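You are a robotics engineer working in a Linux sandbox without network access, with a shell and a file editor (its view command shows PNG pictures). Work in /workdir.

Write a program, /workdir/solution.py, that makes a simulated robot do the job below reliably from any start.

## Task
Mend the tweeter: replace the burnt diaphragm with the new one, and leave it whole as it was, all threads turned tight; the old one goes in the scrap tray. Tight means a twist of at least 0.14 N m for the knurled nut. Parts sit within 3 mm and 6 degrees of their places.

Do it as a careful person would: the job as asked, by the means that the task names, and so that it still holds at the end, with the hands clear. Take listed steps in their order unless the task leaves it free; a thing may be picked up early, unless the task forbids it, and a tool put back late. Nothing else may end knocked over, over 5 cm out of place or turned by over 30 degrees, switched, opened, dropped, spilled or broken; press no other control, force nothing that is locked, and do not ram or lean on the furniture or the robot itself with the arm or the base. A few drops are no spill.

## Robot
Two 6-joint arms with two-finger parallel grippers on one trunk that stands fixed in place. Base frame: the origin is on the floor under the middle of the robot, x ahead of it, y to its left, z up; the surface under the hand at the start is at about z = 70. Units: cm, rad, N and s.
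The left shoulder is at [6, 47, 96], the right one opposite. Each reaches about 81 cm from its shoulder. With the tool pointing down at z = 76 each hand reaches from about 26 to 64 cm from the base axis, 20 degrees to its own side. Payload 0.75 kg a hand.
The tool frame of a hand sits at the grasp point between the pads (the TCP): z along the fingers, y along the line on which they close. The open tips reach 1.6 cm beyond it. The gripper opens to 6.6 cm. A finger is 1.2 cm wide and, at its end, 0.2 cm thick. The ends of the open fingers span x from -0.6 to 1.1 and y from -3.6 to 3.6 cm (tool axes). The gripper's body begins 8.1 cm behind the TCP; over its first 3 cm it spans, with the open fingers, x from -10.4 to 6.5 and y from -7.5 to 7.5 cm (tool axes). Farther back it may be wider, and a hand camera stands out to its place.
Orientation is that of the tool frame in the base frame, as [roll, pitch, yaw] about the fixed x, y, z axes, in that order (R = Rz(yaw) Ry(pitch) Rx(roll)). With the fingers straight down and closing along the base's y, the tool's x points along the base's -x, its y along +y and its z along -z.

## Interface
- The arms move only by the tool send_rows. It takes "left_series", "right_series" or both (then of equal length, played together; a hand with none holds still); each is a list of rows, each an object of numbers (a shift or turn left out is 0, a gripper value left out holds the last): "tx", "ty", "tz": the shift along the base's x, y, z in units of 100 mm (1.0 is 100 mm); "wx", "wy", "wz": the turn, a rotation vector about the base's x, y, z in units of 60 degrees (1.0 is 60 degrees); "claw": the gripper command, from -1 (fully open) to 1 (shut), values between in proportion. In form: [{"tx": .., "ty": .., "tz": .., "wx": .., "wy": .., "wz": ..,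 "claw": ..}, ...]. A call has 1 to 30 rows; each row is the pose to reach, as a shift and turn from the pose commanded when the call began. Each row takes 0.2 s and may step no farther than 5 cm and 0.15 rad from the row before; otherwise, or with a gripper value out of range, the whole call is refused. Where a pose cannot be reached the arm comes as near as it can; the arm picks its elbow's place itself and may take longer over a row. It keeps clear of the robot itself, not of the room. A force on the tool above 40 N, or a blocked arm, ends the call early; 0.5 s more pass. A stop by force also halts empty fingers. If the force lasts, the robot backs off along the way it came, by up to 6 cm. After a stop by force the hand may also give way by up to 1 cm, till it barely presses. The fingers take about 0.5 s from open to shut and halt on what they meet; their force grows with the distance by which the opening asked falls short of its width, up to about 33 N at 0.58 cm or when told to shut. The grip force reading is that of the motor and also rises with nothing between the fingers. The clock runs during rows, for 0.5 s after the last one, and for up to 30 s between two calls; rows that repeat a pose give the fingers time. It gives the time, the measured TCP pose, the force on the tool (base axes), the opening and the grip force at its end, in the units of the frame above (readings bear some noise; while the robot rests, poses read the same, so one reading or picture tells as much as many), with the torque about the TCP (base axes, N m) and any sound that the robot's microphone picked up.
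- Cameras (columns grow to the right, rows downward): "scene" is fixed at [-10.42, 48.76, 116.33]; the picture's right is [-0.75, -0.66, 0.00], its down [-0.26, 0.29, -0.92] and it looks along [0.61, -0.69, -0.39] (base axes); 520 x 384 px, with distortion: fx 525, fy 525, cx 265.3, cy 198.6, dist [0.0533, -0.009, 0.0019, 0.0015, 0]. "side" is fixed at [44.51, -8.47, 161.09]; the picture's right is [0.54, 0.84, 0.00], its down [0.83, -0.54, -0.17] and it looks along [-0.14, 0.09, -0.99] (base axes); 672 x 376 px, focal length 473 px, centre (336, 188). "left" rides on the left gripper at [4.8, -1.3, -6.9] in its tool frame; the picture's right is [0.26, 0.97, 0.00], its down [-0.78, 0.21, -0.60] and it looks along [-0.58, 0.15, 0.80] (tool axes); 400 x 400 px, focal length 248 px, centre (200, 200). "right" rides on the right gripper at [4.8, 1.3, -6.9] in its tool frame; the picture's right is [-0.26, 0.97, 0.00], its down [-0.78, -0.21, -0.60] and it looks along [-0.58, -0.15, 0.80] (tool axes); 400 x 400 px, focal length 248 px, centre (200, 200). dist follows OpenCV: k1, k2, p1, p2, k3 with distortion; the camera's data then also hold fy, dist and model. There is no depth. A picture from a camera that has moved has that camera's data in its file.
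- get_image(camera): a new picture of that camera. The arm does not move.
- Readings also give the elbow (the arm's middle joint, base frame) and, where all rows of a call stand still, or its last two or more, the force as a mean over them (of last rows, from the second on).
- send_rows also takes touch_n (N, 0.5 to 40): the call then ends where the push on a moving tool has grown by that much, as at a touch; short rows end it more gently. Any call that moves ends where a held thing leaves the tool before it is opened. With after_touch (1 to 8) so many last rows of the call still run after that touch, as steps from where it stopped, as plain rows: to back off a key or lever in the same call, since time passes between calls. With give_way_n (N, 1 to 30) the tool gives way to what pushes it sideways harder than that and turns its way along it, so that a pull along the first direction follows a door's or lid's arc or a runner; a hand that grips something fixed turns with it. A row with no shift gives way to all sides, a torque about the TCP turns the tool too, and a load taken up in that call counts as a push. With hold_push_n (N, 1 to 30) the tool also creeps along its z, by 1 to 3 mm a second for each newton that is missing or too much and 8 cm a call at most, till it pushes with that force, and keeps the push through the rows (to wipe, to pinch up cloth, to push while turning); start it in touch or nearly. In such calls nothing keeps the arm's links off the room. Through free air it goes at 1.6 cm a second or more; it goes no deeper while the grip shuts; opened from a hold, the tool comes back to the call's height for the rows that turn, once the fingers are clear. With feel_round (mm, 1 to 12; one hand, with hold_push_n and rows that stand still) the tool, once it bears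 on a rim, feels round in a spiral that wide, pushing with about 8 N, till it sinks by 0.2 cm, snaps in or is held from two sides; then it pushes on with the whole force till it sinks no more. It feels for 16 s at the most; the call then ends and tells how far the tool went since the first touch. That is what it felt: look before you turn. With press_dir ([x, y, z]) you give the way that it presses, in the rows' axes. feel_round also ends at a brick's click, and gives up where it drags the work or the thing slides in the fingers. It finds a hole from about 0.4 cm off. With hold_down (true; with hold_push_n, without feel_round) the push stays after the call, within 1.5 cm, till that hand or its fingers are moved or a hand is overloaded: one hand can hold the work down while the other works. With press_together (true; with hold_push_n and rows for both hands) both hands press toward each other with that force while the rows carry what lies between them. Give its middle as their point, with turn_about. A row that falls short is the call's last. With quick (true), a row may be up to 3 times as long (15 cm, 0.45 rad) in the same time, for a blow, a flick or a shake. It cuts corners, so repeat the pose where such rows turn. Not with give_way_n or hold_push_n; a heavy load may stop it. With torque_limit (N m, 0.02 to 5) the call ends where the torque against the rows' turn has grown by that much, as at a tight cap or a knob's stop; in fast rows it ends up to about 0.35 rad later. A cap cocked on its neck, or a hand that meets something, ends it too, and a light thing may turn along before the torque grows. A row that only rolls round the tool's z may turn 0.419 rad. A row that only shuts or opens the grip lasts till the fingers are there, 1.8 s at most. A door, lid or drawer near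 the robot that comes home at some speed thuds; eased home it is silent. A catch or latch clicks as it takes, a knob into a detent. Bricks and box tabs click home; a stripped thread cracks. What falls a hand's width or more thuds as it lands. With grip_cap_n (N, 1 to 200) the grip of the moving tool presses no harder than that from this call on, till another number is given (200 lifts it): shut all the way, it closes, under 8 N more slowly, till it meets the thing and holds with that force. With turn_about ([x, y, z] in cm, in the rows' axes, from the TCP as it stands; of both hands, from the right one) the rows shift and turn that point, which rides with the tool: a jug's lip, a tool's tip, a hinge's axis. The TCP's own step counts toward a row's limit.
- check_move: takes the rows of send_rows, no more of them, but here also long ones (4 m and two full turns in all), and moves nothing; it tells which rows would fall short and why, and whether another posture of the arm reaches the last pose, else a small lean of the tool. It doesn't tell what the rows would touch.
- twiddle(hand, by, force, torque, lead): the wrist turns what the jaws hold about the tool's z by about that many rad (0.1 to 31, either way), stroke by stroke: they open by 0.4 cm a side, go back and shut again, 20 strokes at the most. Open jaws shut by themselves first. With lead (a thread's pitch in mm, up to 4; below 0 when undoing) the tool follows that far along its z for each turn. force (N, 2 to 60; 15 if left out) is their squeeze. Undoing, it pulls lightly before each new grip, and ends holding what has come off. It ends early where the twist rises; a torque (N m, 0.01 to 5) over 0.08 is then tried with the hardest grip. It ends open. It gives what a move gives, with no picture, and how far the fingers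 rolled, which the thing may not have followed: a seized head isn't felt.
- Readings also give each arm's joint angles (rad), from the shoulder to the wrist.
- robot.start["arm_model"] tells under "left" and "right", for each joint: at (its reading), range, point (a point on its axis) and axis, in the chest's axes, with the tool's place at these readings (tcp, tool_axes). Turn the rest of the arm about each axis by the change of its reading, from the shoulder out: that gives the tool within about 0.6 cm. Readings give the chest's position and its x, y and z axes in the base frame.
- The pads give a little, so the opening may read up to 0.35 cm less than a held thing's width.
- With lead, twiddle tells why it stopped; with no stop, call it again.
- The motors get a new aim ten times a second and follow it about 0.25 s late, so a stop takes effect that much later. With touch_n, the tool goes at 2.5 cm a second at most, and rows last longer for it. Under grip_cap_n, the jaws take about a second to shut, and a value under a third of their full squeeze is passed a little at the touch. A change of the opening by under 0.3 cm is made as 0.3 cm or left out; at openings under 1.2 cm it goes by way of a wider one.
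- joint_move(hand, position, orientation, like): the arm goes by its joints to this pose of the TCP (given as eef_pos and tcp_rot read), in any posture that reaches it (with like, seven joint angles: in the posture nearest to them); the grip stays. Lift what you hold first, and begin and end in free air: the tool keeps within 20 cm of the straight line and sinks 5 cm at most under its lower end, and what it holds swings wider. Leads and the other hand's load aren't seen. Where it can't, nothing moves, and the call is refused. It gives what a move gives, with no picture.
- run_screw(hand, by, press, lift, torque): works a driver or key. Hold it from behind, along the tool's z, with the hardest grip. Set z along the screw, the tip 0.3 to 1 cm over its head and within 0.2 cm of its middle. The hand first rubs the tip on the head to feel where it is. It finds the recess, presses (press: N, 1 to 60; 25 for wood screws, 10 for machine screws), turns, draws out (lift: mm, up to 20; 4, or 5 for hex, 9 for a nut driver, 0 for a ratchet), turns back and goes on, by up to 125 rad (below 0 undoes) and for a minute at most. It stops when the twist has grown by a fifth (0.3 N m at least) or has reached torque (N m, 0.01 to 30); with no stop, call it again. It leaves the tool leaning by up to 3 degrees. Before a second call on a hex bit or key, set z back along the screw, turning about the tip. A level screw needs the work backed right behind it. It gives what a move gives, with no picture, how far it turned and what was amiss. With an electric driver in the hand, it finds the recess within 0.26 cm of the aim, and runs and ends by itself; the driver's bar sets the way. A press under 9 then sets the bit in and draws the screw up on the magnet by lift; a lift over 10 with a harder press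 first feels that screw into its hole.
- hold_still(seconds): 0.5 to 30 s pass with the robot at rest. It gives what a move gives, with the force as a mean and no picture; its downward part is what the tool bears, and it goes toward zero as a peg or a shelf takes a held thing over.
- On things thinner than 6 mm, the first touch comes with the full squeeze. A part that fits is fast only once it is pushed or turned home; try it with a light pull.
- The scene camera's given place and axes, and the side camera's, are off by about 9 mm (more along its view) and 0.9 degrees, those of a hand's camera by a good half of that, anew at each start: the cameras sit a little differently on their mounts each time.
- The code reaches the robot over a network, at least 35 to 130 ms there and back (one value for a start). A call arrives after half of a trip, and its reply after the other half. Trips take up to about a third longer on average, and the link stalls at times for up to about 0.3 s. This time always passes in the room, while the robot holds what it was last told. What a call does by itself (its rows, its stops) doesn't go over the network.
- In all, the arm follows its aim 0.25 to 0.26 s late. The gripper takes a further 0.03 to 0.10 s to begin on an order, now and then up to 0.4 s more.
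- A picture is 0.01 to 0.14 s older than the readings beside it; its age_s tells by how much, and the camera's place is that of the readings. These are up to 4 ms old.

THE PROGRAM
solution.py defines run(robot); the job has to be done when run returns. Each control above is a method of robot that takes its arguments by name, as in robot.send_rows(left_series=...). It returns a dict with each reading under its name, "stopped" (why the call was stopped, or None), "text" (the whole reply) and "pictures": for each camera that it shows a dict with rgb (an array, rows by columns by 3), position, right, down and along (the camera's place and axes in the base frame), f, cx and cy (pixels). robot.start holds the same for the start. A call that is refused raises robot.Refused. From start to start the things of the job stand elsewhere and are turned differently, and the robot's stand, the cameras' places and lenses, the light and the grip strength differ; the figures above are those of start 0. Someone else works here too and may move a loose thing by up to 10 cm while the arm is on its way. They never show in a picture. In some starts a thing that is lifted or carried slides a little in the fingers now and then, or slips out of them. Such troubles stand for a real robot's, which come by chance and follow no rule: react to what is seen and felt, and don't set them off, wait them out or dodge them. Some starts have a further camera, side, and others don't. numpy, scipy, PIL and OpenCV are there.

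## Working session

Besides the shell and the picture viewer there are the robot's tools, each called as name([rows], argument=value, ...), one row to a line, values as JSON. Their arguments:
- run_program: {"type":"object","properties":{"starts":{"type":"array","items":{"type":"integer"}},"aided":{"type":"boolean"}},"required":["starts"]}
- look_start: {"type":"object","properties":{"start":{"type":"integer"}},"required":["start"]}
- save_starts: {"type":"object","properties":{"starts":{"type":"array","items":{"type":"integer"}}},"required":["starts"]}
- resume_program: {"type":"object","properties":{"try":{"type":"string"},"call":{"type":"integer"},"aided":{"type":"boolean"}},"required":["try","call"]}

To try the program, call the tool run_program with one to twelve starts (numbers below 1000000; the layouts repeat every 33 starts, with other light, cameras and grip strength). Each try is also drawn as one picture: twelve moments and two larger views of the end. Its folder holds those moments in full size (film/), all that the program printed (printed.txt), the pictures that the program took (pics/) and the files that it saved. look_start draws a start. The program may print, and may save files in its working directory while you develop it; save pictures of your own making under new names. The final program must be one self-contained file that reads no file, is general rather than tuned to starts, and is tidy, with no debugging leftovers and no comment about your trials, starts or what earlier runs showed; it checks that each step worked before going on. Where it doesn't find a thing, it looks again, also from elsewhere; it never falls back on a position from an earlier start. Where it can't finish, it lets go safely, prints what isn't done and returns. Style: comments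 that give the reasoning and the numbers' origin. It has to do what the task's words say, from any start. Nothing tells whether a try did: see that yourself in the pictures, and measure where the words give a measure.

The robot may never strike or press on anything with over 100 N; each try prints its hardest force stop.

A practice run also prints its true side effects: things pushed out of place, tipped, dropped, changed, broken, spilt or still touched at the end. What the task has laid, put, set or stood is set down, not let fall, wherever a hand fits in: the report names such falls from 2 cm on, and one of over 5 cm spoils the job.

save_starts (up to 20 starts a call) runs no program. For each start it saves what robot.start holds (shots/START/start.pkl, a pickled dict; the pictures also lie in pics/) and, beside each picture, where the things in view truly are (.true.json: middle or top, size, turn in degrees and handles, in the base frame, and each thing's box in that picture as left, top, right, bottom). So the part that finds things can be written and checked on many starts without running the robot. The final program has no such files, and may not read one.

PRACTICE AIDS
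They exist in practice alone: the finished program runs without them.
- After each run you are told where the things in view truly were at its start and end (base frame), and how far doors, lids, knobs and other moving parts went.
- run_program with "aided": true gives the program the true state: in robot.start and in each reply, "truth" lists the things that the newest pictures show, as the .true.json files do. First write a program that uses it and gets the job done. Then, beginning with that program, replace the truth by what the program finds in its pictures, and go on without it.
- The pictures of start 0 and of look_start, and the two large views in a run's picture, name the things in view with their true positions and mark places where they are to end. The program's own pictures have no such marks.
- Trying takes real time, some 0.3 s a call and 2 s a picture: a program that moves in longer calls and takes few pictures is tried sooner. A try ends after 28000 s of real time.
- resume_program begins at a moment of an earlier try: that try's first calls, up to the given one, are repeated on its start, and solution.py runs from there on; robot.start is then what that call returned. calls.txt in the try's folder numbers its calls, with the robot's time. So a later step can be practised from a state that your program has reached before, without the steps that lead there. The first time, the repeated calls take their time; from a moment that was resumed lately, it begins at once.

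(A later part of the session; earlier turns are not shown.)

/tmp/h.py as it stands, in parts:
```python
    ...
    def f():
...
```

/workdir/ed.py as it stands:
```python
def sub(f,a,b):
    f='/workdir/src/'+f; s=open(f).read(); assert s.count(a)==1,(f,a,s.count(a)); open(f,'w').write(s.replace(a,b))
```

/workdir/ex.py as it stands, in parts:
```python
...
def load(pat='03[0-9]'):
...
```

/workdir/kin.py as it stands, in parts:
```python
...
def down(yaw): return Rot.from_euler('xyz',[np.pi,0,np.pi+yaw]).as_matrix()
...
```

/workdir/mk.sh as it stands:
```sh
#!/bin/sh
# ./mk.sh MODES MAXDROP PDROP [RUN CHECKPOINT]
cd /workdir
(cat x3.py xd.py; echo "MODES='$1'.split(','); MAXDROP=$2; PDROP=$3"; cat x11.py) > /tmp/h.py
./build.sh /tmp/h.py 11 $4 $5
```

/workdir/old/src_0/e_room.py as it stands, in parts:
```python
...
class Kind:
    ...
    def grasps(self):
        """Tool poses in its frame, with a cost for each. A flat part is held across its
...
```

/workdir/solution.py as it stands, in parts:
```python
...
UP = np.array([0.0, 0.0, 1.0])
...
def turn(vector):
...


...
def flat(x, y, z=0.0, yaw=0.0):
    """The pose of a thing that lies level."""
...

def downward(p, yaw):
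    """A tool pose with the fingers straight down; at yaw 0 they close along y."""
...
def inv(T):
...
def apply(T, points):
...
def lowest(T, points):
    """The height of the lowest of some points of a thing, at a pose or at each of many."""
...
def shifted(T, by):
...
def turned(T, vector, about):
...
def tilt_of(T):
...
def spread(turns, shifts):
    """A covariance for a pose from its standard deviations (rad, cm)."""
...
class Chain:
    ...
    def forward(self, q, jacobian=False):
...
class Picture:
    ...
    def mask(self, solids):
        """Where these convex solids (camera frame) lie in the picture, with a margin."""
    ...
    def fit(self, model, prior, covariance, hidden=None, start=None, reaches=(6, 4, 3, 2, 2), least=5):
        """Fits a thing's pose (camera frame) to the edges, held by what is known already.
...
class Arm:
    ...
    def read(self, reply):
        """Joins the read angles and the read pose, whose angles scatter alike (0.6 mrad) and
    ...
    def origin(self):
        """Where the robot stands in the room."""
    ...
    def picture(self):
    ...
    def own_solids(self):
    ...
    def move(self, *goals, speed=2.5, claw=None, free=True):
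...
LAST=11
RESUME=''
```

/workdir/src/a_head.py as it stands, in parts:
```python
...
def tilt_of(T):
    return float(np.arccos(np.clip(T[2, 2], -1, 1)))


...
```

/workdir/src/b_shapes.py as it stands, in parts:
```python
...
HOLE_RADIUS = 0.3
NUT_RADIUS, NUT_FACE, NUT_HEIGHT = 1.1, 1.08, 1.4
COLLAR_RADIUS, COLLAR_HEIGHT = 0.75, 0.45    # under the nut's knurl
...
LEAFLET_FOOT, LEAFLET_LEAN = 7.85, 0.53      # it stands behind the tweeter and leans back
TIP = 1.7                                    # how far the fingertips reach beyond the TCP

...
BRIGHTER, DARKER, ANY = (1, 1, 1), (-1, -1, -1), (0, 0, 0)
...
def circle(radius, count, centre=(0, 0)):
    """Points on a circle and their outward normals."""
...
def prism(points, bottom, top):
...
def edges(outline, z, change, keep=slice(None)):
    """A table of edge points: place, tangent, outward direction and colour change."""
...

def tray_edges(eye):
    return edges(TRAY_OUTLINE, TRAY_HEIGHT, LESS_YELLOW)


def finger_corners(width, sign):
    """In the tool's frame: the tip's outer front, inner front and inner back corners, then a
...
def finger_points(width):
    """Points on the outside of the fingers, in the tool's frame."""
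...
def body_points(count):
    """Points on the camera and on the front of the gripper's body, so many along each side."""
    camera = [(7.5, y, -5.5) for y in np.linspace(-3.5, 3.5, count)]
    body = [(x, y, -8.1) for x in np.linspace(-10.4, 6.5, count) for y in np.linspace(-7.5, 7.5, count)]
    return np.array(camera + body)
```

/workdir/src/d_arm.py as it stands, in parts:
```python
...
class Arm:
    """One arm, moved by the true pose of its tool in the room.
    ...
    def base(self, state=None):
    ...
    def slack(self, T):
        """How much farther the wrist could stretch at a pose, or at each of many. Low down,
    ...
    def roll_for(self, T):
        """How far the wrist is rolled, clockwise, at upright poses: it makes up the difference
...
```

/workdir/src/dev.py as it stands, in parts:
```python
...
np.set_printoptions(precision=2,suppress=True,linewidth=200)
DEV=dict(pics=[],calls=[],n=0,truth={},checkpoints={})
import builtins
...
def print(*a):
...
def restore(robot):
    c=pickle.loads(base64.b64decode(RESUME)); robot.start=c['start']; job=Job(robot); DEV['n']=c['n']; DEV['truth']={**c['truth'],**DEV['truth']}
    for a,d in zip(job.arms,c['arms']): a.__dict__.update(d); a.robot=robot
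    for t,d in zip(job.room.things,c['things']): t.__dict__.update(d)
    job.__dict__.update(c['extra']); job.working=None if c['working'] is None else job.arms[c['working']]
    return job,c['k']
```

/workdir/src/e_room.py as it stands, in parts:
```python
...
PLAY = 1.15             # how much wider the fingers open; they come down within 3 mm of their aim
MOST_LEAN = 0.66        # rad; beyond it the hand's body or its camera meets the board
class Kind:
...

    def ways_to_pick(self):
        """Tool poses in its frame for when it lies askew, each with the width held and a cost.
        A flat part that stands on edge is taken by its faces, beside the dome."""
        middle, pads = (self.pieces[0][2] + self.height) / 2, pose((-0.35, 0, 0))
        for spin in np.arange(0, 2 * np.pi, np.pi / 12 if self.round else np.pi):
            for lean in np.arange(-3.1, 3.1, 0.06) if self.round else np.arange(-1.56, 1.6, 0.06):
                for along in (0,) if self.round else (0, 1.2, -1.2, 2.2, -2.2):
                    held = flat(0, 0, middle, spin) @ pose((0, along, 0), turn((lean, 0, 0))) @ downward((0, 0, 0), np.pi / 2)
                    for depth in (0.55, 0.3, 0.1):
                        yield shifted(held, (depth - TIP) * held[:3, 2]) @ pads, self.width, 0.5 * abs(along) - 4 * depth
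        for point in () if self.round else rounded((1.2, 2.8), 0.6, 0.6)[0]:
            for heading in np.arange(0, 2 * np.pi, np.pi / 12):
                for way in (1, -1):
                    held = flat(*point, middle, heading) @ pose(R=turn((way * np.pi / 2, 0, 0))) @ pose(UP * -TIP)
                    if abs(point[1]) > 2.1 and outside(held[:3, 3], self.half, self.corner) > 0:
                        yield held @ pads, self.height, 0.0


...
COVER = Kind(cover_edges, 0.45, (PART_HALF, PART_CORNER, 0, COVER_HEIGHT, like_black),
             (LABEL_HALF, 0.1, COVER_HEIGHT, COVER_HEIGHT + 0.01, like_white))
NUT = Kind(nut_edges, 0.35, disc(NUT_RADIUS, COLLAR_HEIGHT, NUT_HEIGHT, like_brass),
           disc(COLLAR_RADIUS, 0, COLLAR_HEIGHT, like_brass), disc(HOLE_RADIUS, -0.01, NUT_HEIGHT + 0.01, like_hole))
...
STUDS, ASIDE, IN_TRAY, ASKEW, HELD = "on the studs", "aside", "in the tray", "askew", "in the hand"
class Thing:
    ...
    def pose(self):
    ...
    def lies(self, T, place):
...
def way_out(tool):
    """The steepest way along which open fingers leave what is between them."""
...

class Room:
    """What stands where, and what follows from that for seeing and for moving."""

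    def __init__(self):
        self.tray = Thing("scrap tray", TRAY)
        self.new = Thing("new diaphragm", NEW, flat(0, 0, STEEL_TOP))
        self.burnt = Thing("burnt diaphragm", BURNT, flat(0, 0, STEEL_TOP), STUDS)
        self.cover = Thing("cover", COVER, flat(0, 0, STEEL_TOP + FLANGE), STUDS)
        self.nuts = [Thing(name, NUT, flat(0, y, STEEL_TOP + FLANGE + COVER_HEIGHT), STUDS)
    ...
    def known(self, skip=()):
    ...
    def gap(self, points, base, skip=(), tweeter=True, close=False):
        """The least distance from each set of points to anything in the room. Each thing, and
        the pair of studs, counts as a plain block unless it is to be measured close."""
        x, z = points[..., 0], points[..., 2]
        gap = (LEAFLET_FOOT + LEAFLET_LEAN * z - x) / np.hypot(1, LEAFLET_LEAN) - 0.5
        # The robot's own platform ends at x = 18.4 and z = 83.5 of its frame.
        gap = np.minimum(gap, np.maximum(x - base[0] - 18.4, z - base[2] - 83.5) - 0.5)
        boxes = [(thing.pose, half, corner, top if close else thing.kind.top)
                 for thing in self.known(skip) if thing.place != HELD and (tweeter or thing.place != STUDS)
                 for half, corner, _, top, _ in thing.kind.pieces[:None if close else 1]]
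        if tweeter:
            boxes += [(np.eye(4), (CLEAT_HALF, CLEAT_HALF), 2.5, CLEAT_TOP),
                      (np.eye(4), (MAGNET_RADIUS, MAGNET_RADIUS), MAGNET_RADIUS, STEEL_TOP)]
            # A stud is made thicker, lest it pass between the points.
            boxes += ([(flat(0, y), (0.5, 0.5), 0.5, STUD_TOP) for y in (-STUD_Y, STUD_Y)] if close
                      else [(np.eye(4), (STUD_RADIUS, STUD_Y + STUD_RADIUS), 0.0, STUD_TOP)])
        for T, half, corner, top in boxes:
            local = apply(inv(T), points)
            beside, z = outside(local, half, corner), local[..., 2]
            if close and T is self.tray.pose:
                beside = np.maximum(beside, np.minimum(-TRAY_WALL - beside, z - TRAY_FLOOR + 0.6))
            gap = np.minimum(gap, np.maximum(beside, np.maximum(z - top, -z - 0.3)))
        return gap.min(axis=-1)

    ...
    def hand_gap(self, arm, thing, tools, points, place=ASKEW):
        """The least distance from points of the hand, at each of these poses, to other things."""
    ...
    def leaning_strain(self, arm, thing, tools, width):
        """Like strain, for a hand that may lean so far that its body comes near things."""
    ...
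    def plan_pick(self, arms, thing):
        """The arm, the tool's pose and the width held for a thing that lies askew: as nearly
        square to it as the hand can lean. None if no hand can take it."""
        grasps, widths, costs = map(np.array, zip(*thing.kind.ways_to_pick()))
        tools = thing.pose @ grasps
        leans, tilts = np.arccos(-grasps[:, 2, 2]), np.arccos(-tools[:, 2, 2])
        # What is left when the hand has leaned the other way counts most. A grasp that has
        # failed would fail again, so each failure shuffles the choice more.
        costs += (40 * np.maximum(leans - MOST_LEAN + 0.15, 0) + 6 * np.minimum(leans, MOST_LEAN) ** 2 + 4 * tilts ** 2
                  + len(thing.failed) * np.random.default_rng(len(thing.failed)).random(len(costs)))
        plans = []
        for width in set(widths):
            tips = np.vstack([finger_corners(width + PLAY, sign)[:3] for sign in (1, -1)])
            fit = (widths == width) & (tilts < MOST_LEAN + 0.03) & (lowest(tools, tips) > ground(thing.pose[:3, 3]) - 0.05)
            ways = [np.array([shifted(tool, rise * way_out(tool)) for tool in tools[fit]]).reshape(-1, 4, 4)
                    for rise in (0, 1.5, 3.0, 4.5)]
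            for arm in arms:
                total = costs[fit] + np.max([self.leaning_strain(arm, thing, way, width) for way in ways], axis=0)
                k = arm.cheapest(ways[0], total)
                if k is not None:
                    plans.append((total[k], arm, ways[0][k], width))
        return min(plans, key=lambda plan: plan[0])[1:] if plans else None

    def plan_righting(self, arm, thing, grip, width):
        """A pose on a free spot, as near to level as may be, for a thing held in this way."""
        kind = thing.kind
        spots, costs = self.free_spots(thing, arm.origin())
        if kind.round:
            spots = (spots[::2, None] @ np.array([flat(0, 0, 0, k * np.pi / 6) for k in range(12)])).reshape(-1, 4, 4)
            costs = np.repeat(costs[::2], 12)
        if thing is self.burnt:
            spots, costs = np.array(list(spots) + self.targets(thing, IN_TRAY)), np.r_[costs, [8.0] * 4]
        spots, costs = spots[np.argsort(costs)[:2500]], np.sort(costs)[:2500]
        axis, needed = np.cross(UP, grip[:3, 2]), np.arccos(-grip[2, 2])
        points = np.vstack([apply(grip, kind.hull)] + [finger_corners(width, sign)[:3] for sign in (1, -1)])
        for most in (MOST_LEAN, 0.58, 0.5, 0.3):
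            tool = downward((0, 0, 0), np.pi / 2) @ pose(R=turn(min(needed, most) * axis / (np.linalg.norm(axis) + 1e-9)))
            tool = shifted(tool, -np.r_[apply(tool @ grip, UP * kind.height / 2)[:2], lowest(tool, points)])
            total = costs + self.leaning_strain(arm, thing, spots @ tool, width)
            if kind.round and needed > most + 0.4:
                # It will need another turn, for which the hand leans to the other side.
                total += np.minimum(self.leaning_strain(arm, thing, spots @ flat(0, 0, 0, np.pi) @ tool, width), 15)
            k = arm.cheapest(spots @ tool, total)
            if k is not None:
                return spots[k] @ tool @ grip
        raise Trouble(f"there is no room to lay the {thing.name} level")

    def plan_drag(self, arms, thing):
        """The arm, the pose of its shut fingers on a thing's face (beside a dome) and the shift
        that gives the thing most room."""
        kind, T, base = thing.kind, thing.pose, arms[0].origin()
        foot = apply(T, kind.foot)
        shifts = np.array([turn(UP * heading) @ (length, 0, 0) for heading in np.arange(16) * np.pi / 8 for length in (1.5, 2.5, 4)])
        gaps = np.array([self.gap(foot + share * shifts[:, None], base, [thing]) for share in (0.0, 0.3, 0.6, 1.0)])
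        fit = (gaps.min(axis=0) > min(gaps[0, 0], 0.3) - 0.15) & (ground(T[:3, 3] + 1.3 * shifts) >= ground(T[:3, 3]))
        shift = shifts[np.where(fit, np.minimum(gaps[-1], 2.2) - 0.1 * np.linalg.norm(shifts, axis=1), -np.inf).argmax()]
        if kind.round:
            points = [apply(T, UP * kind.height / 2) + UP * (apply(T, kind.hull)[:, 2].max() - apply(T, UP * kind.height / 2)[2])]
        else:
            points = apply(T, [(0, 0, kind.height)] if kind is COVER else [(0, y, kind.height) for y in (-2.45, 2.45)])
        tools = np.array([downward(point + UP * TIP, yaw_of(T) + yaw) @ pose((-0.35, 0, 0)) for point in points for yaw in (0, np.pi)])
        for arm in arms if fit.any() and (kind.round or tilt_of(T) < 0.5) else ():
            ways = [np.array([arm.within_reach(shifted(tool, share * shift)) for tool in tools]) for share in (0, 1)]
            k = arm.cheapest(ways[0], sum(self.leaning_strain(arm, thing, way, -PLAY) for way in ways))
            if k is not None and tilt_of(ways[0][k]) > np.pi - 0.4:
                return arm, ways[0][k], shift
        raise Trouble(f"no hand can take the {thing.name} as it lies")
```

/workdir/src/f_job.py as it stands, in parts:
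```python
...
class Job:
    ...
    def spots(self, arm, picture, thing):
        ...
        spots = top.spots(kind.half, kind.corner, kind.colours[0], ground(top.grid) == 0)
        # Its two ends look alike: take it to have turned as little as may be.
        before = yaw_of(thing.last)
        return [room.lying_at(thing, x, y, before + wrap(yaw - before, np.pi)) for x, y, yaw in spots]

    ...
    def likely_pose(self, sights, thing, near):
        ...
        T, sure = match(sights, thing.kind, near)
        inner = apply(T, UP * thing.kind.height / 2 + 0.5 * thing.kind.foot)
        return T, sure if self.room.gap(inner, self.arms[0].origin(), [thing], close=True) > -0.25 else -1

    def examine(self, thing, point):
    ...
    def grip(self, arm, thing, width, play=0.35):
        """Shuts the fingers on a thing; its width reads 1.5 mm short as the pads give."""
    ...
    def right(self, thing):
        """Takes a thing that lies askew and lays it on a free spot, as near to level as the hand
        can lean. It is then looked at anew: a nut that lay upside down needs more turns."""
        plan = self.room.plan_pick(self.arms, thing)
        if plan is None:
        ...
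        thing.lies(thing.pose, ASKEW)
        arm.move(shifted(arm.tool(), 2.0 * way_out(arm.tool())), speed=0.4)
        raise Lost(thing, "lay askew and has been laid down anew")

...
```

```bash
cd /workdir; export OMP_NUM_THREADS=1 OPENBLAS_NUM_THREADS=1; cp -r src old/src_030; cat > /tmp/e1.py <<'E'
import sys; sys.path.insert(0,'/workdir')
from ed import sub
sub('b_shapes.py','''def tray_edges(eye):''','''def collar_edges(eye):
    """The top of a nut that stands upside down: its hole and the rim of its collar."""
    return np.r_[edges(circle(HOLE_RADIUS, 12), NUT_HEIGHT, BRIGHTER), edges(circle(COLLAR_RADIUS, 24), NUT_HEIGHT, ANY)]


def tray_edges(eye):''')
sub('b_shapes.py','''    """Points on the camera and on the front of the gripper's body, so many along each side."""
    camera = [(7.5, y, -5.5) for y in np.linspace(-3.5, 3.5, count)]
    body = [(x, y, -8.1) for x in np.linspace(-10.4, 6.5, count) for y in np.linspace(-7.5, 7.5, count)]
    return np.array(camera + body)
''','''    """Points on the camera, on the front of the gripper's body (so many along each side) and
    round the wrist."""
    camera = [(7.5, y, -5.5) for y in np.linspace(-3.5, 3.5, count)]
    body = [(x, y, -8.1) for x in np.linspace(-10.4, 6.5, count) for y in np.linspace(-7.5, 7.5, count)]
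    return np.r_[camera, body, prism(circle(6.0, count + 1)[0], -15.0, -22.0)]
''')
sub('f_job.py','''        inner = apply(T, UP * thing.kind.height / 2 + 0.5 * thing.kind.foot)
        return T, sure if self.room.gap(inner, self.arms[0].origin(), [thing], close=True) > -0.25 else -1
''','''        middle = apply(T, [UP * thing.kind.height / 2])
        return T, sure if self.room.gap(middle, self.arms[0].origin(), [thing], close=True) > -0.05 else -1

    def way_up(self, arm, pictures, T):
        """Settles which end of a standing nut is on top, as their outlines differ too little.
        On its plain face only the hole meets edges, a third of the points; on its collar nearly all do."""
        middle = apply(T, UP * NUT_HEIGHT / 2)
        upright = flat(*middle - UP * NUT_HEIGHT / 2)
        fits = [picture.fit(collar_edges, inv(picture.camera) @ upright, spread(0.01, 0.2),
                            picture.mask(arm.own_solids()), None, (3, 2, 2)) for picture in pictures]
        return turned(upright, (np.pi, 0, 0), middle) if np.median([fit.share for fit in fits]) > 0.58 else upright
''')
sub('f_job.py','''        # Its two ends look alike: take it to have turned as little as may be.
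        T = T @ flat(''','''        if thing.kind is NUT and abs(T[2, 2]) > 0.9:
            T = self.way_up(arm, pictures, T)
        # Its two ends look alike: take it to have turned as little as may be.
        T = T @ flat(''')
sub('e_room.py','''            for lean in np.arange(-3.1, 3.1, 0.06) if self.round else np.arange(-1.56, 1.6, 0.06):
                for along in (0,) if self.round else (0, 1.2, -1.2, 2.2, -2.2):
''','''            for lean in np.arange(-3.12, 3.1, 0.06):
                # To be turned over, it is held by the end that will be on top.
                for along in (0,) if self.round else (0, 1.2, -1.2, 2.2, -2.2) if abs(lean) < 1.6 else (-2.2 * np.sign(lean),):
''')
sub('e_room.py','''        for most in (MOST_LEAN, 0.58, 0.5, 0.3):
            tool = downward((0, 0, 0), np.pi / 2) @ pose(R=turn(min(needed, most) * axis / (np.linalg.norm(axis) + 1e-9)))
            tool = shifted(tool, -np.r_[apply(tool @ grip, UP * kind.height / 2)[:2], lowest(tool, points)])
            total = costs + self.leaning_strain(arm, thing, spots @ tool, width)
''','''        # A flat part that has to be turned over stands on its end, so the hand can lean more.
        for most in (1.2, 1.1, 1.0) * (needed > 1.6 and not kind.round) + (MOST_LEAN, 0.58, 0.5, 0.3):
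            tool = downward((0, 0, 0), np.pi / 2) @ pose(R=turn(min(needed, most) * axis / (np.linalg.norm(axis) + 1e-9)))
            tool = shifted(tool, -np.r_[kind.tipped(tool @ grip), lowest(tool, points)])
            total = costs + np.maximum(*(self.leaning_strain(arm, thing, spots @ T, width) for T in (tool, withdrawn(tool))))
''')
sub('e_room.py','''    def ways_to_pick(self):''','''    def tipped(self, T):
        """Where its middle comes to lie when it is let go at a pose and tips about its lowest point."""
        hull = apply(T, self.hull)
        low = hull[hull[:, 2] < hull[:, 2].min() + 0.1].mean(axis=0)
        lever = T[:3, 3] - low
        return low[:2] + lever[:2] * np.linalg.norm(lever) / (np.linalg.norm(lever[:2]) + 0.01)

    def ways_to_pick(self):''')
sub('e_room.py','''class Room:''','''def withdrawn(tool):
    """The pose to which open fingers leave what they have laid down. A part that stood on
    its end tips toward a hand that leans far, so that one draws back instead of up."""
    return shifted(tool, -6.0 * tool[:3, 2] if tilt_of(tool) < np.pi - 0.9 else 2.0 * way_out(tool))


class Room:''')
sub('f_job.py','''        arm.move(shifted(arm.tool(), 2.0 * way_out(arm.tool())), speed=0.4)
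''','''        arm.move(withdrawn(arm.tool()), speed=0.4)
''')
sub('f_job.py','''        """Takes a thing that lies askew and lays it on a free spot, as near to level as the hand
        can lean. It is then looked at anew: a nut that lay upside down needs more turns."""''','''        """Takes a thing that lies askew and lays it on a free spot, as near to level as the hand
        can lean. It is then looked at anew: what lay upside down may need more turns."""''')
E
python3 /tmp/e1.py
cat > build.sh <<'E'
#!/bin/sh
# ./build.sh final | ./build.sh harness.py [LAST [RUN CHECKPOINT|pPIC]]
cd /workdir
cat src/[a-g]_*.py > solution.py
if [ "$1" != final ]; then
cat src/dev.py $1 >> solution.py
python3 - "$@" <<'P'
import sys,glob,pickle,base64,numpy as np
a=sys.argv[1:]; r=''
if len(a)>2:
    D=pickle.load(open(glob.glob(f'runs/{a[2]}/dev.pkl')[0],'rb'))
    if a[3][0]!='p': c=D['checkpoints'][int(a[3])]
    else:
        i=int(a[3][1:]); p=D['pics'][i]; c=max((c for c in D['checkpoints'].values() if c['n']<=p['call']),key=lambda c:c['k'])
        c['n']=p['call']; c['truth']=p['truth']; c['reread']=True; c['working']=['right','left'].index(p['side'])
        for d in c['arms']:
            q=[x for x in D['pics'][:i+1] if x['side']==d['side']][-1]; k=[x for x in D['calls'] if x['side']==d['side'] and x['call']<=p['call']][-1]
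            d.update(state=q['state'],covariance=q['cov'],aim=k['aim'],learned=k['learned'])
        for d,(n,pl,T) in zip(c['things'],p['things']):
            d.update(place=pl,rest=T)
            if T is None:
                d['fell']=True; L=[x['things'][[t[0] for t in x['things']].index(n)][2] for x in D['pics'][:i]]; d['last']=[x for x in L if x is not None][-1]
    r=base64.b64encode(pickle.dumps(c)).decode(); print('resume at call',c['n'])
open('solution.py','a').write(f'LAST={a[1] if len(a)>1 else 8}\nRESUME={r!r}\n')
P
fi
python3 -c "exec(open('solution.py').read())"
E
python3 - <<'E'
import sys; sys.path.insert(0,'/workdir')
from ed import sub
sub('dev.py',"    robot.start=c['start']","    robot.start=c['start']") if False else None
sub('dev.py',"c=pickle.loads(base64.b64decode(RESUME)); robot.start=c['start'];","c=pickle.loads(base64.b64decode(RESUME)); now=robot.start; robot.start=c['start'];")
sub('dev.py',"    for t,d in zip(job.room.things,c['things'])","    for a in job.arms if c.get('reread') else ():\n        a.command=a.chain.forward(a.aim); a.read(now)\n    for t,d in zip(job.room.things,c['things'])")
E
sed -i 's#^./build.sh /tmp/h.py 11 #./build.sh /tmp/h.py ${LAST:-11} #' mk.sh; cat picktest.py; grep -n "^19[0-4]" runs/030_start2/calls.txt | cut -c1-120; head -3 runs/030_start2/calls.txt | cut -c1-150
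```

```text
from ft import *
import time,json
class R: pass
def one(a):
    f,T=a; s=int(f['id'].split('.')[0])
    r=R(); r.start=pickle.load(open(f'shots/{s}/start.pkl','rb'))
    c=np.array(f['P'][-1]['truth']['driver magnet'][0]['centre']);c[2]=71.2
    arms=[Arm(r,'right'),Arm(r,'left')]
    for a in arms: a.state[6:9]=-c
    room=Room()
    for t,(n,pl,P) in zip(room.things,f['P'][-1]['things']): t.rest,t.place=P,pl
    th=[t for t in room.things if t.name==f['name']][0]
    if th.kind is NUT:
        tl=np.radians(f['truth']['tilt']); ax=np.cross(UP,T[:3,2]); ax/=np.linalg.norm(ax); Rm=turn(ax*tl); T=pose(f['centre']-Rm[:,2]*0.7,Rm)
    th.lies(T,ASKEW); t0=time.time(); o=f"{f['id']:5s}{f['name'][:5]} at{T[:3,3].round(0)} t{np.degrees(tilt_of(T)):.0f} "
    try:
        pl=room.plan_pick(arms,th)
        if pl is None:
            arm,tool,sh=room.plan_drag(arms,th); return o+f'DRAG {arm.side[0]} {apply(tool,(0,0,TIP))} {sh}'
        arm,tool,w=pl; o+=f'w{w} '; g=inv(tool)@T; o+=f"{arm.side[0]} pick{180-np.degrees(tilt_of(tool)):.0f} rel{180-np.degrees(tilt_of(g)):.0f} z{apply(tool,(0,0,TIP))[2]:.1f} "
        tg=room.plan_righting(arm,th,g,w); o+=f"put{180-np.degrees(tilt_of(tg@inv(g))):.0f} left{np.degrees(tilt_of(tg)):.0f} at{tg[:3,3].round(1)}"
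    except Trouble as e: o+='TROUBLE '+str(e)[:20]
    return o+f' {time.time()-t0:.0f}s'
if __name__=='__main__':
    from multiprocessing import Pool
    fit=pickle.load(open('v/fit6.pkl','rb'))
    F=[(f,fit[f['id']]) for f in pickle.load(open('v/falls.pkl','rb')) if f['id'] in fit and (f['id'] in sys.argv)]
    with Pool(2) as p:
        for l in p.imap(one,F): print(l)
190:190 348.1 s send_rows
191:191 349.3 s send_rows
192:192 352.7 s send_rows
193:193 352.8 s get_image
194:194 354.3 s send_rows
1 1.4 s joint_move
2 3.2 s joint_move
3 5.5 s send_rows
```

```bash
cd /workdir; export OMP_NUM_THREADS=1 OPENBLAS_NUM_THREADS=1; ids=$(python3 -c "
import pickle
print(*[f['id'] for f in pickle.load(open('v/falls.pkl','rb')) if 'nut' not in f['name'] and f['truth']['tilt']>20])"); python3 picktest.py $ids 13.0 5.0; LAST=6 ./mk.sh none 0 0 030_start2 p42
```

```text
resume at call 193<string>:285: RuntimeWarning: invalid value encountered in arccos
multiprocessing.pool.RemoteTraceback: 
"""
Traceback (most recent call last):
  File "/workdir/picktest.py", line 21, in one
    tg=room.plan_righting(arm,th,g,w); o+=f"put{180-np.degrees(tilt_of(tg@inv(g))):.0f} left{np.degrees(tilt_of(tg)):.0f} at{tg[:3,3].round(1)}"
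  File "<string>", line 316, in plan_righting
TypeError: can't multiply sequence by non-int of type 'numpy.bool'
"""

The above exception was the direct cause of the following exception:

Traceback (most recent call last):
  File "/workdir/picktest.py", line 29, in <module>
    for l in p.imap(one,F): print(l)
             ~~~~~~^^^^^^^
TypeError: can't multiply sequence by non-int of type 'numpy.bool'
```

```bash
cd /workdir; export OMP_NUM_THREADS=1 OPENBLAS_NUM_THREADS=1; python3 - <<'E'
from ed import sub
sub('e_room.py',"""        for most in (1.2, 1.1, 1.0) * (needed > 1.6 and not kind.round) + (MOST_LEAN, 0.58, 0.5, 0.3):
""","""        far = (1.2, 1.1, 1.0) if needed > 1.6 and not kind.round else ()
        for most in far + (MOST_LEAN, 0.58, 0.5, 0.3):
""")
sub('e_room.py',"leans, tilts = np.arccos(-grasps[:, 2, 2]), np.arccos(-tools[:, 2, 2])","leans, tilts = np.pi - tilt_of(grasps), np.pi - tilt_of(tools)")
sub('e_room.py',"np.cross(UP, grip[:3, 2]), np.arccos(-grip[2, 2])","np.cross(UP, grip[:3, 2]), np.pi - tilt_of(grip)")
sub('a_head.py',"return float(np.arccos(np.clip(T[2, 2], -1, 1)))","return np.arccos(np.clip(T[..., 2, 2], -1, 1))")
E
ids=$(python3 -c "
import pickle
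print(*[f['id'] for f in pickle.load(open('v/falls.pkl','rb')) if 'nut' not in f['name'] and f['truth']['tilt']>20])"); python3 picktest.py $ids 13.0 5.0; LAST=6 ./mk.sh none 0 0 030_start2 p42
```

```text
11.5 cover at[-0. -3.  5.] t62 w4.8 r pick37 rel28 z4.6 put28 left0 at[  1.1 -10.5   0. ] 3s
13.0 right at[ -5. -14.   1.] t180 w2.2 r pick39 rel141 z0.6 put38 left103 at[ -8.5 -19.9   1.4] 4s
15.3 burnt at[-10.   3.   2.] t166 TROUBLE no hand can take the 0s
16.4 cover at[-10.  -3.   2.] t173 TROUBLE no hand can take the 0s
16.6 new d at[-0. -5.  4.] t62 w4.8 l pick12 rel62 z5.1 put38 left24 at[-9.3 11.2  1.6] 4s
2.4  burnt at[ 1. 12.  2.] t21 w4.8 l pick11 rel10 z1.6 put10 left0 at[-9.3 -6.5  0.2] 3s
3.2  cover at[-6.  3.  1.] t21 w4.8 l pick21 rel0 z2.1 put0 left0 at[-9.3  9.5  0. ] 4s
3.3  burnt at[-0.  5.  4.] t64 w4.8 l pick39 rel28 z5.6 put28 left0 at[ -5.3 -17.5   0.3] 3s
4.4  cover at[ 1. -3.  4.] t59 w1.53 r pick34 rel90 z5.6 put38 left52 at[-0.3 -9.9  2.3] 2s
5.0  right at[  2. -12.   1.] t180 w2.2 r pick39 rel141 z0.6 put38 left103 at[ -6.8 -19.9   1.4] 4s
5.2  cover at[ 0. -3.  4.] t66 w1.53 l pick25 rel90 z5.8 put38 left52 at[ -4.5 -13.    1.9] 2s
7.4  burnt at[-0.  8.  3.] t29 w4.8 r pick15 rel14 z3.7 put14 left0 at[ -6.1 -19.5   0.2] 3s
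resume at call 193
```

```bash
cd /workdir; export OMP_NUM_THREADS=1 OPENBLAS_NUM_THREADS=1; cat > /tmp/pd.py <<'E'
import sys; sys.path.insert(0,'/workdir')
from ft import *
class R: pass
fit=pickle.load(open('v/fit6.pkl','rb'))
for f in pickle.load(open('v/falls.pkl','rb')):
    if f['id'] not in sys.argv: continue
    T=fit[f['id']]; s=int(f['id'].split('.')[0]); r=R(); r.start=pickle.load(open(f'shots/{s}/start.pkl','rb'))
    c=np.array(f['P'][-1]['truth']['driver magnet'][0]['centre']);c[2]=71.2
    arms=[Arm(r,'right'),Arm(r,'left')]
    for a in arms: a.state[6:9]=-c
    room=Room()
    for t,(n,pl,P) in zip(room.things,f['P'][-1]['things']): t.rest,t.place=P,pl
    th=[t for t in room.things if t.name==f['name']][0]; th.lies(T,ASKEW)
    print(f['id'],c,T[:3,3],T[:3,1],[(t.name,t.pose[:3,3].round(0)) for t in room.known([th]) if t.place!=STUDS])
    g,w,co=map(np.array,zip(*th.kind.ways_to_pick())); tools=T@g; tl=np.pi-tilt_of(tools); ln=np.pi-tilt_of(g)
    tips=np.vstack([finger_corners(4.8+PLAY,s)[:3] for s in(1,-1)]); fit_=(w==4.8)&(tl<MOST_LEAN+.03); lo=lowest(tools,tips)
    for k in np.flatnonzero(fit_&(lo>-0.05))[::6]:
        t=tools[k:k+1]; a=arms[0]
        print(f'  tilt{np.degrees(tl[k]):.0f} lean{np.degrees(ln[k]):.0f} low{lo[k]:.2f} z',t[0,:3,2],'fing',room.hand_gap(a,th,t,finger_points(5.95)),'body',room.hand_gap(a,th,t,body_points(7)),lowest(t,body_points(7)),[np.r_[a.slack(t),a.roll_for(t)] for a in arms])
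E
python3 /tmp/pd.py 15.3 16.4 | cut -c1-200
```

```text
15.3 [38.5  3.1 71.2] [-10.13   3.19   1.93] [ 0.11  0.99 -0.03] [('scrap tray', array([ 1., 15., -0.])), ('new diaphragm', array([ -5., -12.,  -0.])), ('cover', array([-9., 13.,  0.])), ('right nut',
  tilt14 lean179 low0.08 z [ 0.23 -0.08 -0.97] fing [1.19] body [-0.78] [6.67] [array([0.06, 2.85]), array([17.02,  0.62])]
  tilt17 lean172 low0.03 z [ 0.22 -0.19 -0.96] fing [1.21] body [-0.94] [5.76] [array([-2.41,  2.86]), array([18.6 ,  0.62])]
  tilt22 lean165 low-0.01 z [ 0.2  -0.31 -0.93] fing [1.23] body [-1.04] [4.77] [array([-4.92,  2.86]), array([19.67,  0.63])]
  tilt27 lean158 low-0.04 z [ 0.18 -0.42 -0.89] fing [1.26] body [-0.77] [3.72] [array([-7.42,  2.86]), array([20.08,  0.63])]
  tilt33 lean151 low0.15 z [ 0.16 -0.53 -0.84] fing [1.46] body [-0.55] [2.83] [array([-9.96,  2.86]), array([20.03,  0.63])]
  tilt39 lean141 low0.12 z [ 0.25  0.58 -0.77] fing [1.18] body [-0.62] [0.58] [array([13.76,  2.83]), array([0.07, 0.56])]
  tilt33 lean148 low0.13 z [ 0.26  0.48 -0.84] fing [1.21] body [-0.49] [2.22] [array([13.21,  2.83]), array([2.5 , 0.56])]
  tilt27 lean155 low0.15 z [ 0.26  0.38 -0.89] fing [1.29] body [-0.32] [3.82] [array([12.08,  2.83]), array([4.93, 0.56])]
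  tilt22 lean162 low0.18 z [ 0.26  0.26 -0.93] fing [1.38] body [-0.56] [5.37] [array([10.47,  2.83]), array([7.34, 0.57])]
  tilt17 lean168 low0.22 z [ 0.25  0.15 -0.96] fing [1.36] body [-0.84] [6.83] [array([8.51, 2.83]), array([9.7 , 0.57])]
  tilt14 lean175 low0.26 z [ 0.24  0.03 -0.97] fing [1.34] body [-1.08] [7.52] [array([6.3 , 2.83]), array([11.94,  0.57])]
  tilt14 lean175 low0.21 z [ 0.24  0.03 -0.97] fing [1.32] body [-0.68] [6.81] [array([ 5.66, -0.31]), array([12.53, -2.57])]
  tilt17 lean168 low0.16 z [ 0.25  0.15 -0.96] fing [1.35] body [-0.58] [5.9] [array([ 7.92, -0.31]), array([10.33, -2.57])]
  tilt22 lean162 low0.12 z [ 0.26  0.26 -0.93] fing [1.37] body [-0.44] [4.91] [array([ 9.96, -0.31]), array([ 8.  , -2.57])]
  tilt27 lean155 low0.09 z [ 0.26  0.38 -0.89] fing [1.39] body [-0.34] [3.86] [array([11.68, -0.31]), array([ 5.6 , -2.57])]
  tilt33 lean148 low0.07 z [ 0.26  0.48 -0.84] fing [1.29] body [-0.55] [2.77] [array([12.95, -0.31]), array([ 3.17, -2.57])]
  tilt39 lean141 low0.06 z [ 0.25  0.58 -0.77] fing [1.19] body [-0.73] [1.65] [array([13.68, -0.31]), array([ 0.74, -2.57])]
  tilt36 lean148 low-0.01 z [ 0.14 -0.58 -0.81] fing [1.31] body [-0.08] [1.25] [array([-11.78,  -0.28]), array([19.11, -2.5 ])]
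  tilt30 lean155 low0.01 z [ 0.17 -0.47 -0.86] fing [1.28] body [-0.19] [2.87] [array([-9.35, -0.28]), array([19.91, -2.5 ])]
  tilt24 lean162 low0.03 z [ 0.19 -0.37 -0.91] fing [1.26] body [-0.27] [4.45] [array([-6.86, -0.28]), array([20.05, -2.5 ])]
  tilt19 lean168 low0.07 z [ 0.21 -0.25 -0.94] fing [1.25] body [-0.3] [5.96] [array([-4.35, -0.28]), array([19.48, -2.51])]
  tilt15 lean175 low0.11 z [ 0.23 -0.14 -0.96] fing [1.23] body [-0.29] [7.38] [array([-1.85, -0.28]), array([18.28, -2.51])]
16.4 [38.6 -2.1 71.2] [-9.82 -3.01  1.71] [-0.16  0.99  0.  ] [('scrap tray', array([ 1., 15., -0.])), ('new diaphragm', array([ -4., -16.,  -0.])), ('right nut', array([ -2., -10.,   0.])), ('left nu
  tilt7 lean179 low0.00 z [ 0.12 -0.   -0.99] fing [0.81] body [0.19] [6.99] [array([10.87,  2.51]), array([5.25, 0.26])]
  tilt11 lean172 low0.19 z [ 0.14 -0.12 -0.98] fing [1.02] body [0.09] [6.32] [array([8.89, 2.51]), array([7.67, 0.26])]
  tilt20 lean162 low0.12 z [ 0.16 -0.29 -0.94] fing [1.04] body [0.04] [4.8] [array([5.53, 2.51]), array([10.77,  0.26])]
  tilt29 lean151 low0.07 z [ 0.18 -0.46 -0.87] fing [1.05] body [0.06] [3.13] [array([2.05, 2.52]), array([13.07,  0.26])]
  tilt36 lean144 low0.06 z [ 0.    0.59 -0.81] fing [0.85] body [1.51] [1.52] [array([17.97,  2.44]), array([-12.18,   0.24])]
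  tilt26 lean155 low0.11 z [ 0.04  0.44 -0.9 ] fing [0.85] body [1.42] [4.03] [array([18.58,  2.44]), array([-8.52,  0.24])]
  tilt16 lean165 low0.17 z [ 0.07  0.27 -0.96] fing [0.84] body [1.15] [6.42] [array([17.77,  2.45]), array([-4.75,  0.24])]
  tilt11 lean172 low0.22 z [ 0.09  0.16 -0.98] fing [0.83] body [1.01] [7.9] [array([16.55,  2.45]), array([-2.22,  0.24])]
  tilt7 lean179 low0.25 z [ 0.11  0.04 -0.99] fing [0.81] body [0.16] [7.23] [array([14.45, -0.68]), array([ 0.96, -2.9 ])]
  tilt11 lean172 low0.39 z [ 0.09  0.16 -0.98] fing [0.84] body [0.19] [6.52] [array([16.28, -0.68]), array([-1.51, -2.9 ])]
  tilt20 lean162 low0.31 z [ 0.06  0.33 -0.94] fing [0.86] body [0.36] [4.98] [array([18.14, -0.69]), array([-5.34, -2.9 ])]
  tilt29 lean151 low0.24 z [ 0.03  0.49 -0.87] fing [0.89] body [0.84] [3.31] [array([18.76, -0.69]), array([-9.13, -2.9 ])]
  tilt36 lean144 low0.23 z [ 0.19 -0.56 -0.81] fing [0.98] body [-0.21] [1.68] [array([-0.96, -0.62]), array([14.26, -2.87])]
  tilt26 lean155 low0.29 z [ 0.17 -0.4  -0.9 ] fing [1.1] body [-0.42] [4.21] [array([ 2.58, -0.62]), array([12.96, -2.88])]
  tilt16 lean165 low0.36 z [ 0.15 -0.24 -0.96] fing [1.13] body [-0.55] [6.61] [array([ 6.08, -0.62]), array([10.47, -2.88])]
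  tilt11 lean172 low0.42 z [ 0.14 -0.12 -0.98] fing [1.16] body [-0.58] [8.1] [array([ 8.34, -0.62]), array([ 8.37, -2.88])]
```

```bash
cd /workdir; export OMP_NUM_THREADS=1 OPENBLAS_NUM_THREADS=1; python3 - <<'E'
from ed import sub
sub('b_shapes.py',"TIP = 1.7 ","PLATFORM_END, PLATFORM_TOP = 18.4, 83.5      # the robot's own, in the base frame\nTIP = 1.7 ")
sub('e_room.py',"""        # The robot's own platform ends at x = 18.4 and z = 83.5 of its frame.
        gap = np.minimum(gap, np.maximum(x - base[0] - 18.4, z - base[2] - 83.5) - 0.5)
""","""        gap = np.minimum(gap, np.maximum(x - base[0] - PLATFORM_END, z - base[2] - PLATFORM_TOP) - 0.5)
""")
sub('e_room.py',"""        shift = shifts[np.where(fit, np.minimum(gaps[-1], 2.2) - 0.1 * np.linalg.norm(shifts, axis=1), -np.inf).argmax()]
        if kind.round:
            points = [apply(T, UP * kind.height / 2) + UP * (apply(T, kind.hull)[:, 2].max() - apply(T, UP * kind.height / 2)[2])]
        else:
            points = apply(T, [(0, 0, kind.height)] if kind is COVER else [(0, y, kind.height) for y in (-2.45, 2.45)])
""","""        # The hand's body needs some 12 cm between the thing and the robot's platform.
        gain = np.minimum(gaps[-1], 2.2) + 0.3 * np.minimum(T[0, 3] + shifts[:, 0] - base[0] - PLATFORM_END, 12)
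        shift = shifts[np.where(fit, gain - 0.1 * np.linalg.norm(shifts, axis=1), -np.inf).argmax()]
        if kind.round:
            points = [np.r_[apply(T, UP * kind.height / 2)[:2], apply(T, kind.hull)[:, 2].max()]]
        elif T[2, 2] < 0:
            points = [T[:3, 3]]
        else:
            points = apply(T, [(0, y, kind.height) for y in ((0,) if kind is COVER else (-2.45, 2.45))])
""")
sub('e_room.py',"(kind.round or tilt_of(T) < 0.5)","(kind.round or abs(T[2, 2]) > 0.87)")
E
python3 picktest.py 15.3 16.4; LAST=6 ./mk.sh none 0 0 030_start2 p42
```

```text
15.3 burnt at[-10.   3.   2.] t166 DRAG r [-9.78  3.15  1.93] [-0.  -1.5  0. ]
16.4 cover at[-10.  -3.   2.] t173 DRAG r [-9.47 -2.96  1.71] [-0.  -2.5  0. ]
resume at call 193
```

resume_program(try="030_start2", call=193, aided=true)

```text
start 2: the program ran to its end; ended at 475 s after 59 calls; force stops 0; side effects: none; picture: runs/031_start2/film.png
truly, at the start (base frame, cm): new diaphragm middle [39.2, -7.3, 72.0], turned -97.0 degrees; black back cover middle [43.5, 8.0, 76.0], turned -90.0 degrees; knurled nut middle [43.5, 11.0, 77.5], turned -90.0 degrees; knurled nut middle [43.5, 5.0, 77.5], turned -90.0 degrees; burnt diaphragm middle [43.5, 8.0, 75.2], turned -90.0 degrees; scrap top [44.5, 23.0, 71.6], turned -90.0 degrees; scrap tray middle [44.5, 23.0, 72.6], turned -90.0 degrees; driver magnet middle [43.5, 8.0, 74.6], turned -90.0 degrees; tweeter leaflet middle [61.0, 8.0, 84.5], turned -90.0 degrees; service board middle [51.0, 8.0, 71.0], turned -90.0 degrees; small yellow t-shirt middle [41.2, -32.1, 72.6], its own corners (two of the hem, then the upper outer ends) [[43.0, -32.9, 70.1], [39.6, -27.0, 70.1], [37.4, -23.4, 70.5], [47.8, -39.4, 70.1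]], the middle of its top edge [41.1, -20.6, 70.1], 24% lying open
truly, at the end (base frame, cm): new diaphragm middle [51.8, -1.6, 74.2], turned -178.0 degrees; black back cover middle [34.2, 14.7, 71.9], turned -90.0 degrees; knurled nut middle [35.2, 27.8, 71.9], turned -124.0 degrees; knurled nut middle [35.4, 22.6, 71.9], turned -119.0 degrees; burnt diaphragm middle [44.9, 22.8, 72.4], turned 0.0 degrees; scrap top [44.5, 23.0, 71.6], turned -90.0 degrees; small yellow t-shirt middle [41.2, -32.1, 72.6], its own corners (two of the hem, then the upper outer ends) [[43.0, -32.9, 70.1], [39.6, -27.0, 70.1], [37.4, -23.4, 70.5], [47.8, -39.4, 70.1]], the middle of its top edge [41.1, -20.6, 70.1], 24% lying open; scrap tray middle [44.5, 23.0, 72.6], turned -90.0 degrees; driver magnet middle [43.5, 8.0, 74.6], turned -90.0 degrees; service board middle [51.0, 8.0, 71.0], turned -90.0 degrees; tweeter leaflet middle [61.0, 8.0, 84.5], turned -90.0 degrees
truly, parts that move: fourth rim clip of the small front guard turns from 0 (shut) to 70 (open) degrees: 70 at the start, 70 to 70 on the way, 70 at the end
mode none
found new d askew [-8.5 -5.2  1. ] t164 err 0.2 t168
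Looking again: the new diaphragm lay askew and has been laid down anew.
found new d askew [ 8.3 -9.6  3.2] t134 err 0.2 t131
Stopped: no hand can take the new diaphragm as it lies. Not done: fit the new diaphragm.
end 474.7
```

```bash
cd /workdir; grep -v "magnet\|sure -\|reset" runs/031_start2/log.txt | sed 's/  */ /g' | cut -c1-170; ls runs/031_start2/film
```

```text
mode none
=== checkpoint 5 at call 193 t=352.8
 #203 t=367.5 MATCH new diaphragm pics [0, 1, 2] at [-8.56 -5.14 1.3 ] t161 sure 0.98 | true [-8.4 -5.2 0.8] t168
 #203 t=367.5 MATCH new diaphragm pics [0, 1, 2] at [-8.61 -5.13 1.18] t170 sure 0.98 | true [-8.4 -5.2 0.8] t168
 #203 t=367.5 MATCH new diaphragm pics [0, 1, 2] at [-8.55 -5.16 1.31] t165 sure 0.98 | true [-8.4 -5.2 0.8] t168
 #203 t=367.5 MATCH new diaphragm pics [0, 1, 2] at [-8.64 -5.1 1.55] t163 sure 0.96 | true [-8.4 -5.2 0.8] t168
 #213 t=388.9 MATCH new diaphragm pics [3, 4, 5, 6, 7] at [-8.47 -5.24 1. ] t164 sure 0.93 | true [-8.4 -5.2 0.8] t168
 #213 t=388.9 EXAMINE new diaphragm True askew
found new d askew [-8.5 -5.2 1. ] t164 err 0.2 t168
 #213 t=388.9 PICK new diaphragm left at [-9.33 -3.28 2.73] tool tilt 20 lean 162 w4.8
 #213 t=388.9 RIGHTING to [ 5.56 -9.5 4.09] y-90.0 t98.5
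 #218 t=404.2 shut tool [-9.35 -3.38 2.8 ] w4.71 g33.2 F[1.5, -3.2, 0.0] M[0.2, 0.03, 0.08] lag[ 0 -25 -7 -1 3 1]
 #219 t=405.9 push to [-9.35 -3.38 4. ] tool [-9.32 -3.42 4.02] w4.71 g33.1 F[3.2, -6.3, -5.3] M[-0.17, -0.02, -0.07] lag[ -1 -45 2 5 4 -4]
 #221 t=413.4 push to [ 5.05 -9.48 8.91] tool [ 4.95 -9.6 9.02] w4.71 g33.3 F[0.2, -3.2, 2.3] M[0.03, -0.02, 0.21] lag[-2 -7 -2 -5 0 3]
 #222 t=414.6 push to [ 5.05 -9.48 8.02] tool [ 4.92 -9.43 8.02] w4.71 g33.4 F[-4.1, 10.2, 3.7] M[-0.05, 0.12, -0.16] lag[ -2 -8 -16 -6 4 -2]
 #223 t=415.9 push to [ 5.05 -9.48 6.83] tool [ 4.95 -9.55 6.91] w4.71 g33.0 F[-4.6, 8.7, 3.5] M[0.07, -0.04, 0.21] lag[ -2 -7 -14 -7 -1 -2]
 #224 t=417.3 push to [ 5.05 -9.48 6.08] tool [ 4.96 -9.51 6.46] w4.71 g33.1 F[-4.5, 10.2, 5.9] M[0.0, 0.19, -0.09] lag[ -2 1 -21 -4 7 1]
Looking again: the new diaphragm lay askew and has been laid down anew.
 #238 t=444.4 MATCH new diaphragm pics [9, 10, 11] at [ 7.99 -9.52 3.79] t151 sure 0.98 | true [ 8.3 -9.6 3. ] t131
 #238 t=444.4 MATCH new diaphragm pics [9, 10, 11] at [ 7.36 -9.46 4.93] t127 sure 0.91 | true [ 8.3 -9.6 3. ] t131
 #238 t=444.4 MATCH new diaphragm pics [9, 10, 11] at [ 7.27 -9.58 4.89] t174 sure 0.88 | true [ 8.3 -9.6 3. ] t131
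 #238 t=444.4 MATCH new diaphragm pics [9, 10, 11] at [ 8.02 -9.48 3.78] t141 sure 0.98 | true [ 8.3 -9.6 3. ] t131
 #250 t=467.7 MATCH new diaphragm pics [12, 13, 14, 15, 16] at [ 8.3 -9.57 3.21] t134 sure 0.88 | true [ 8.3 -9.6 3. ] t131
 #250 t=467.7 EXAMINE new diaphragm True askew
found new d askew [ 8.3 -9.6 3.2] t134 err 0.2 t131
 #250 t=467.7 PICK new diaphragm None
Stopped: no hand can take the new diaphragm as it lies. Not done: fit the new diaphragm.
end 474.7
00_0s.png
01_25s.png
02_49s.png
03_70s.png
04_97s.png
05_124s.png
06_159s.png
07_202s.png
08_251s.png
09_298s.png
10_378s.png
11_475s.png
```

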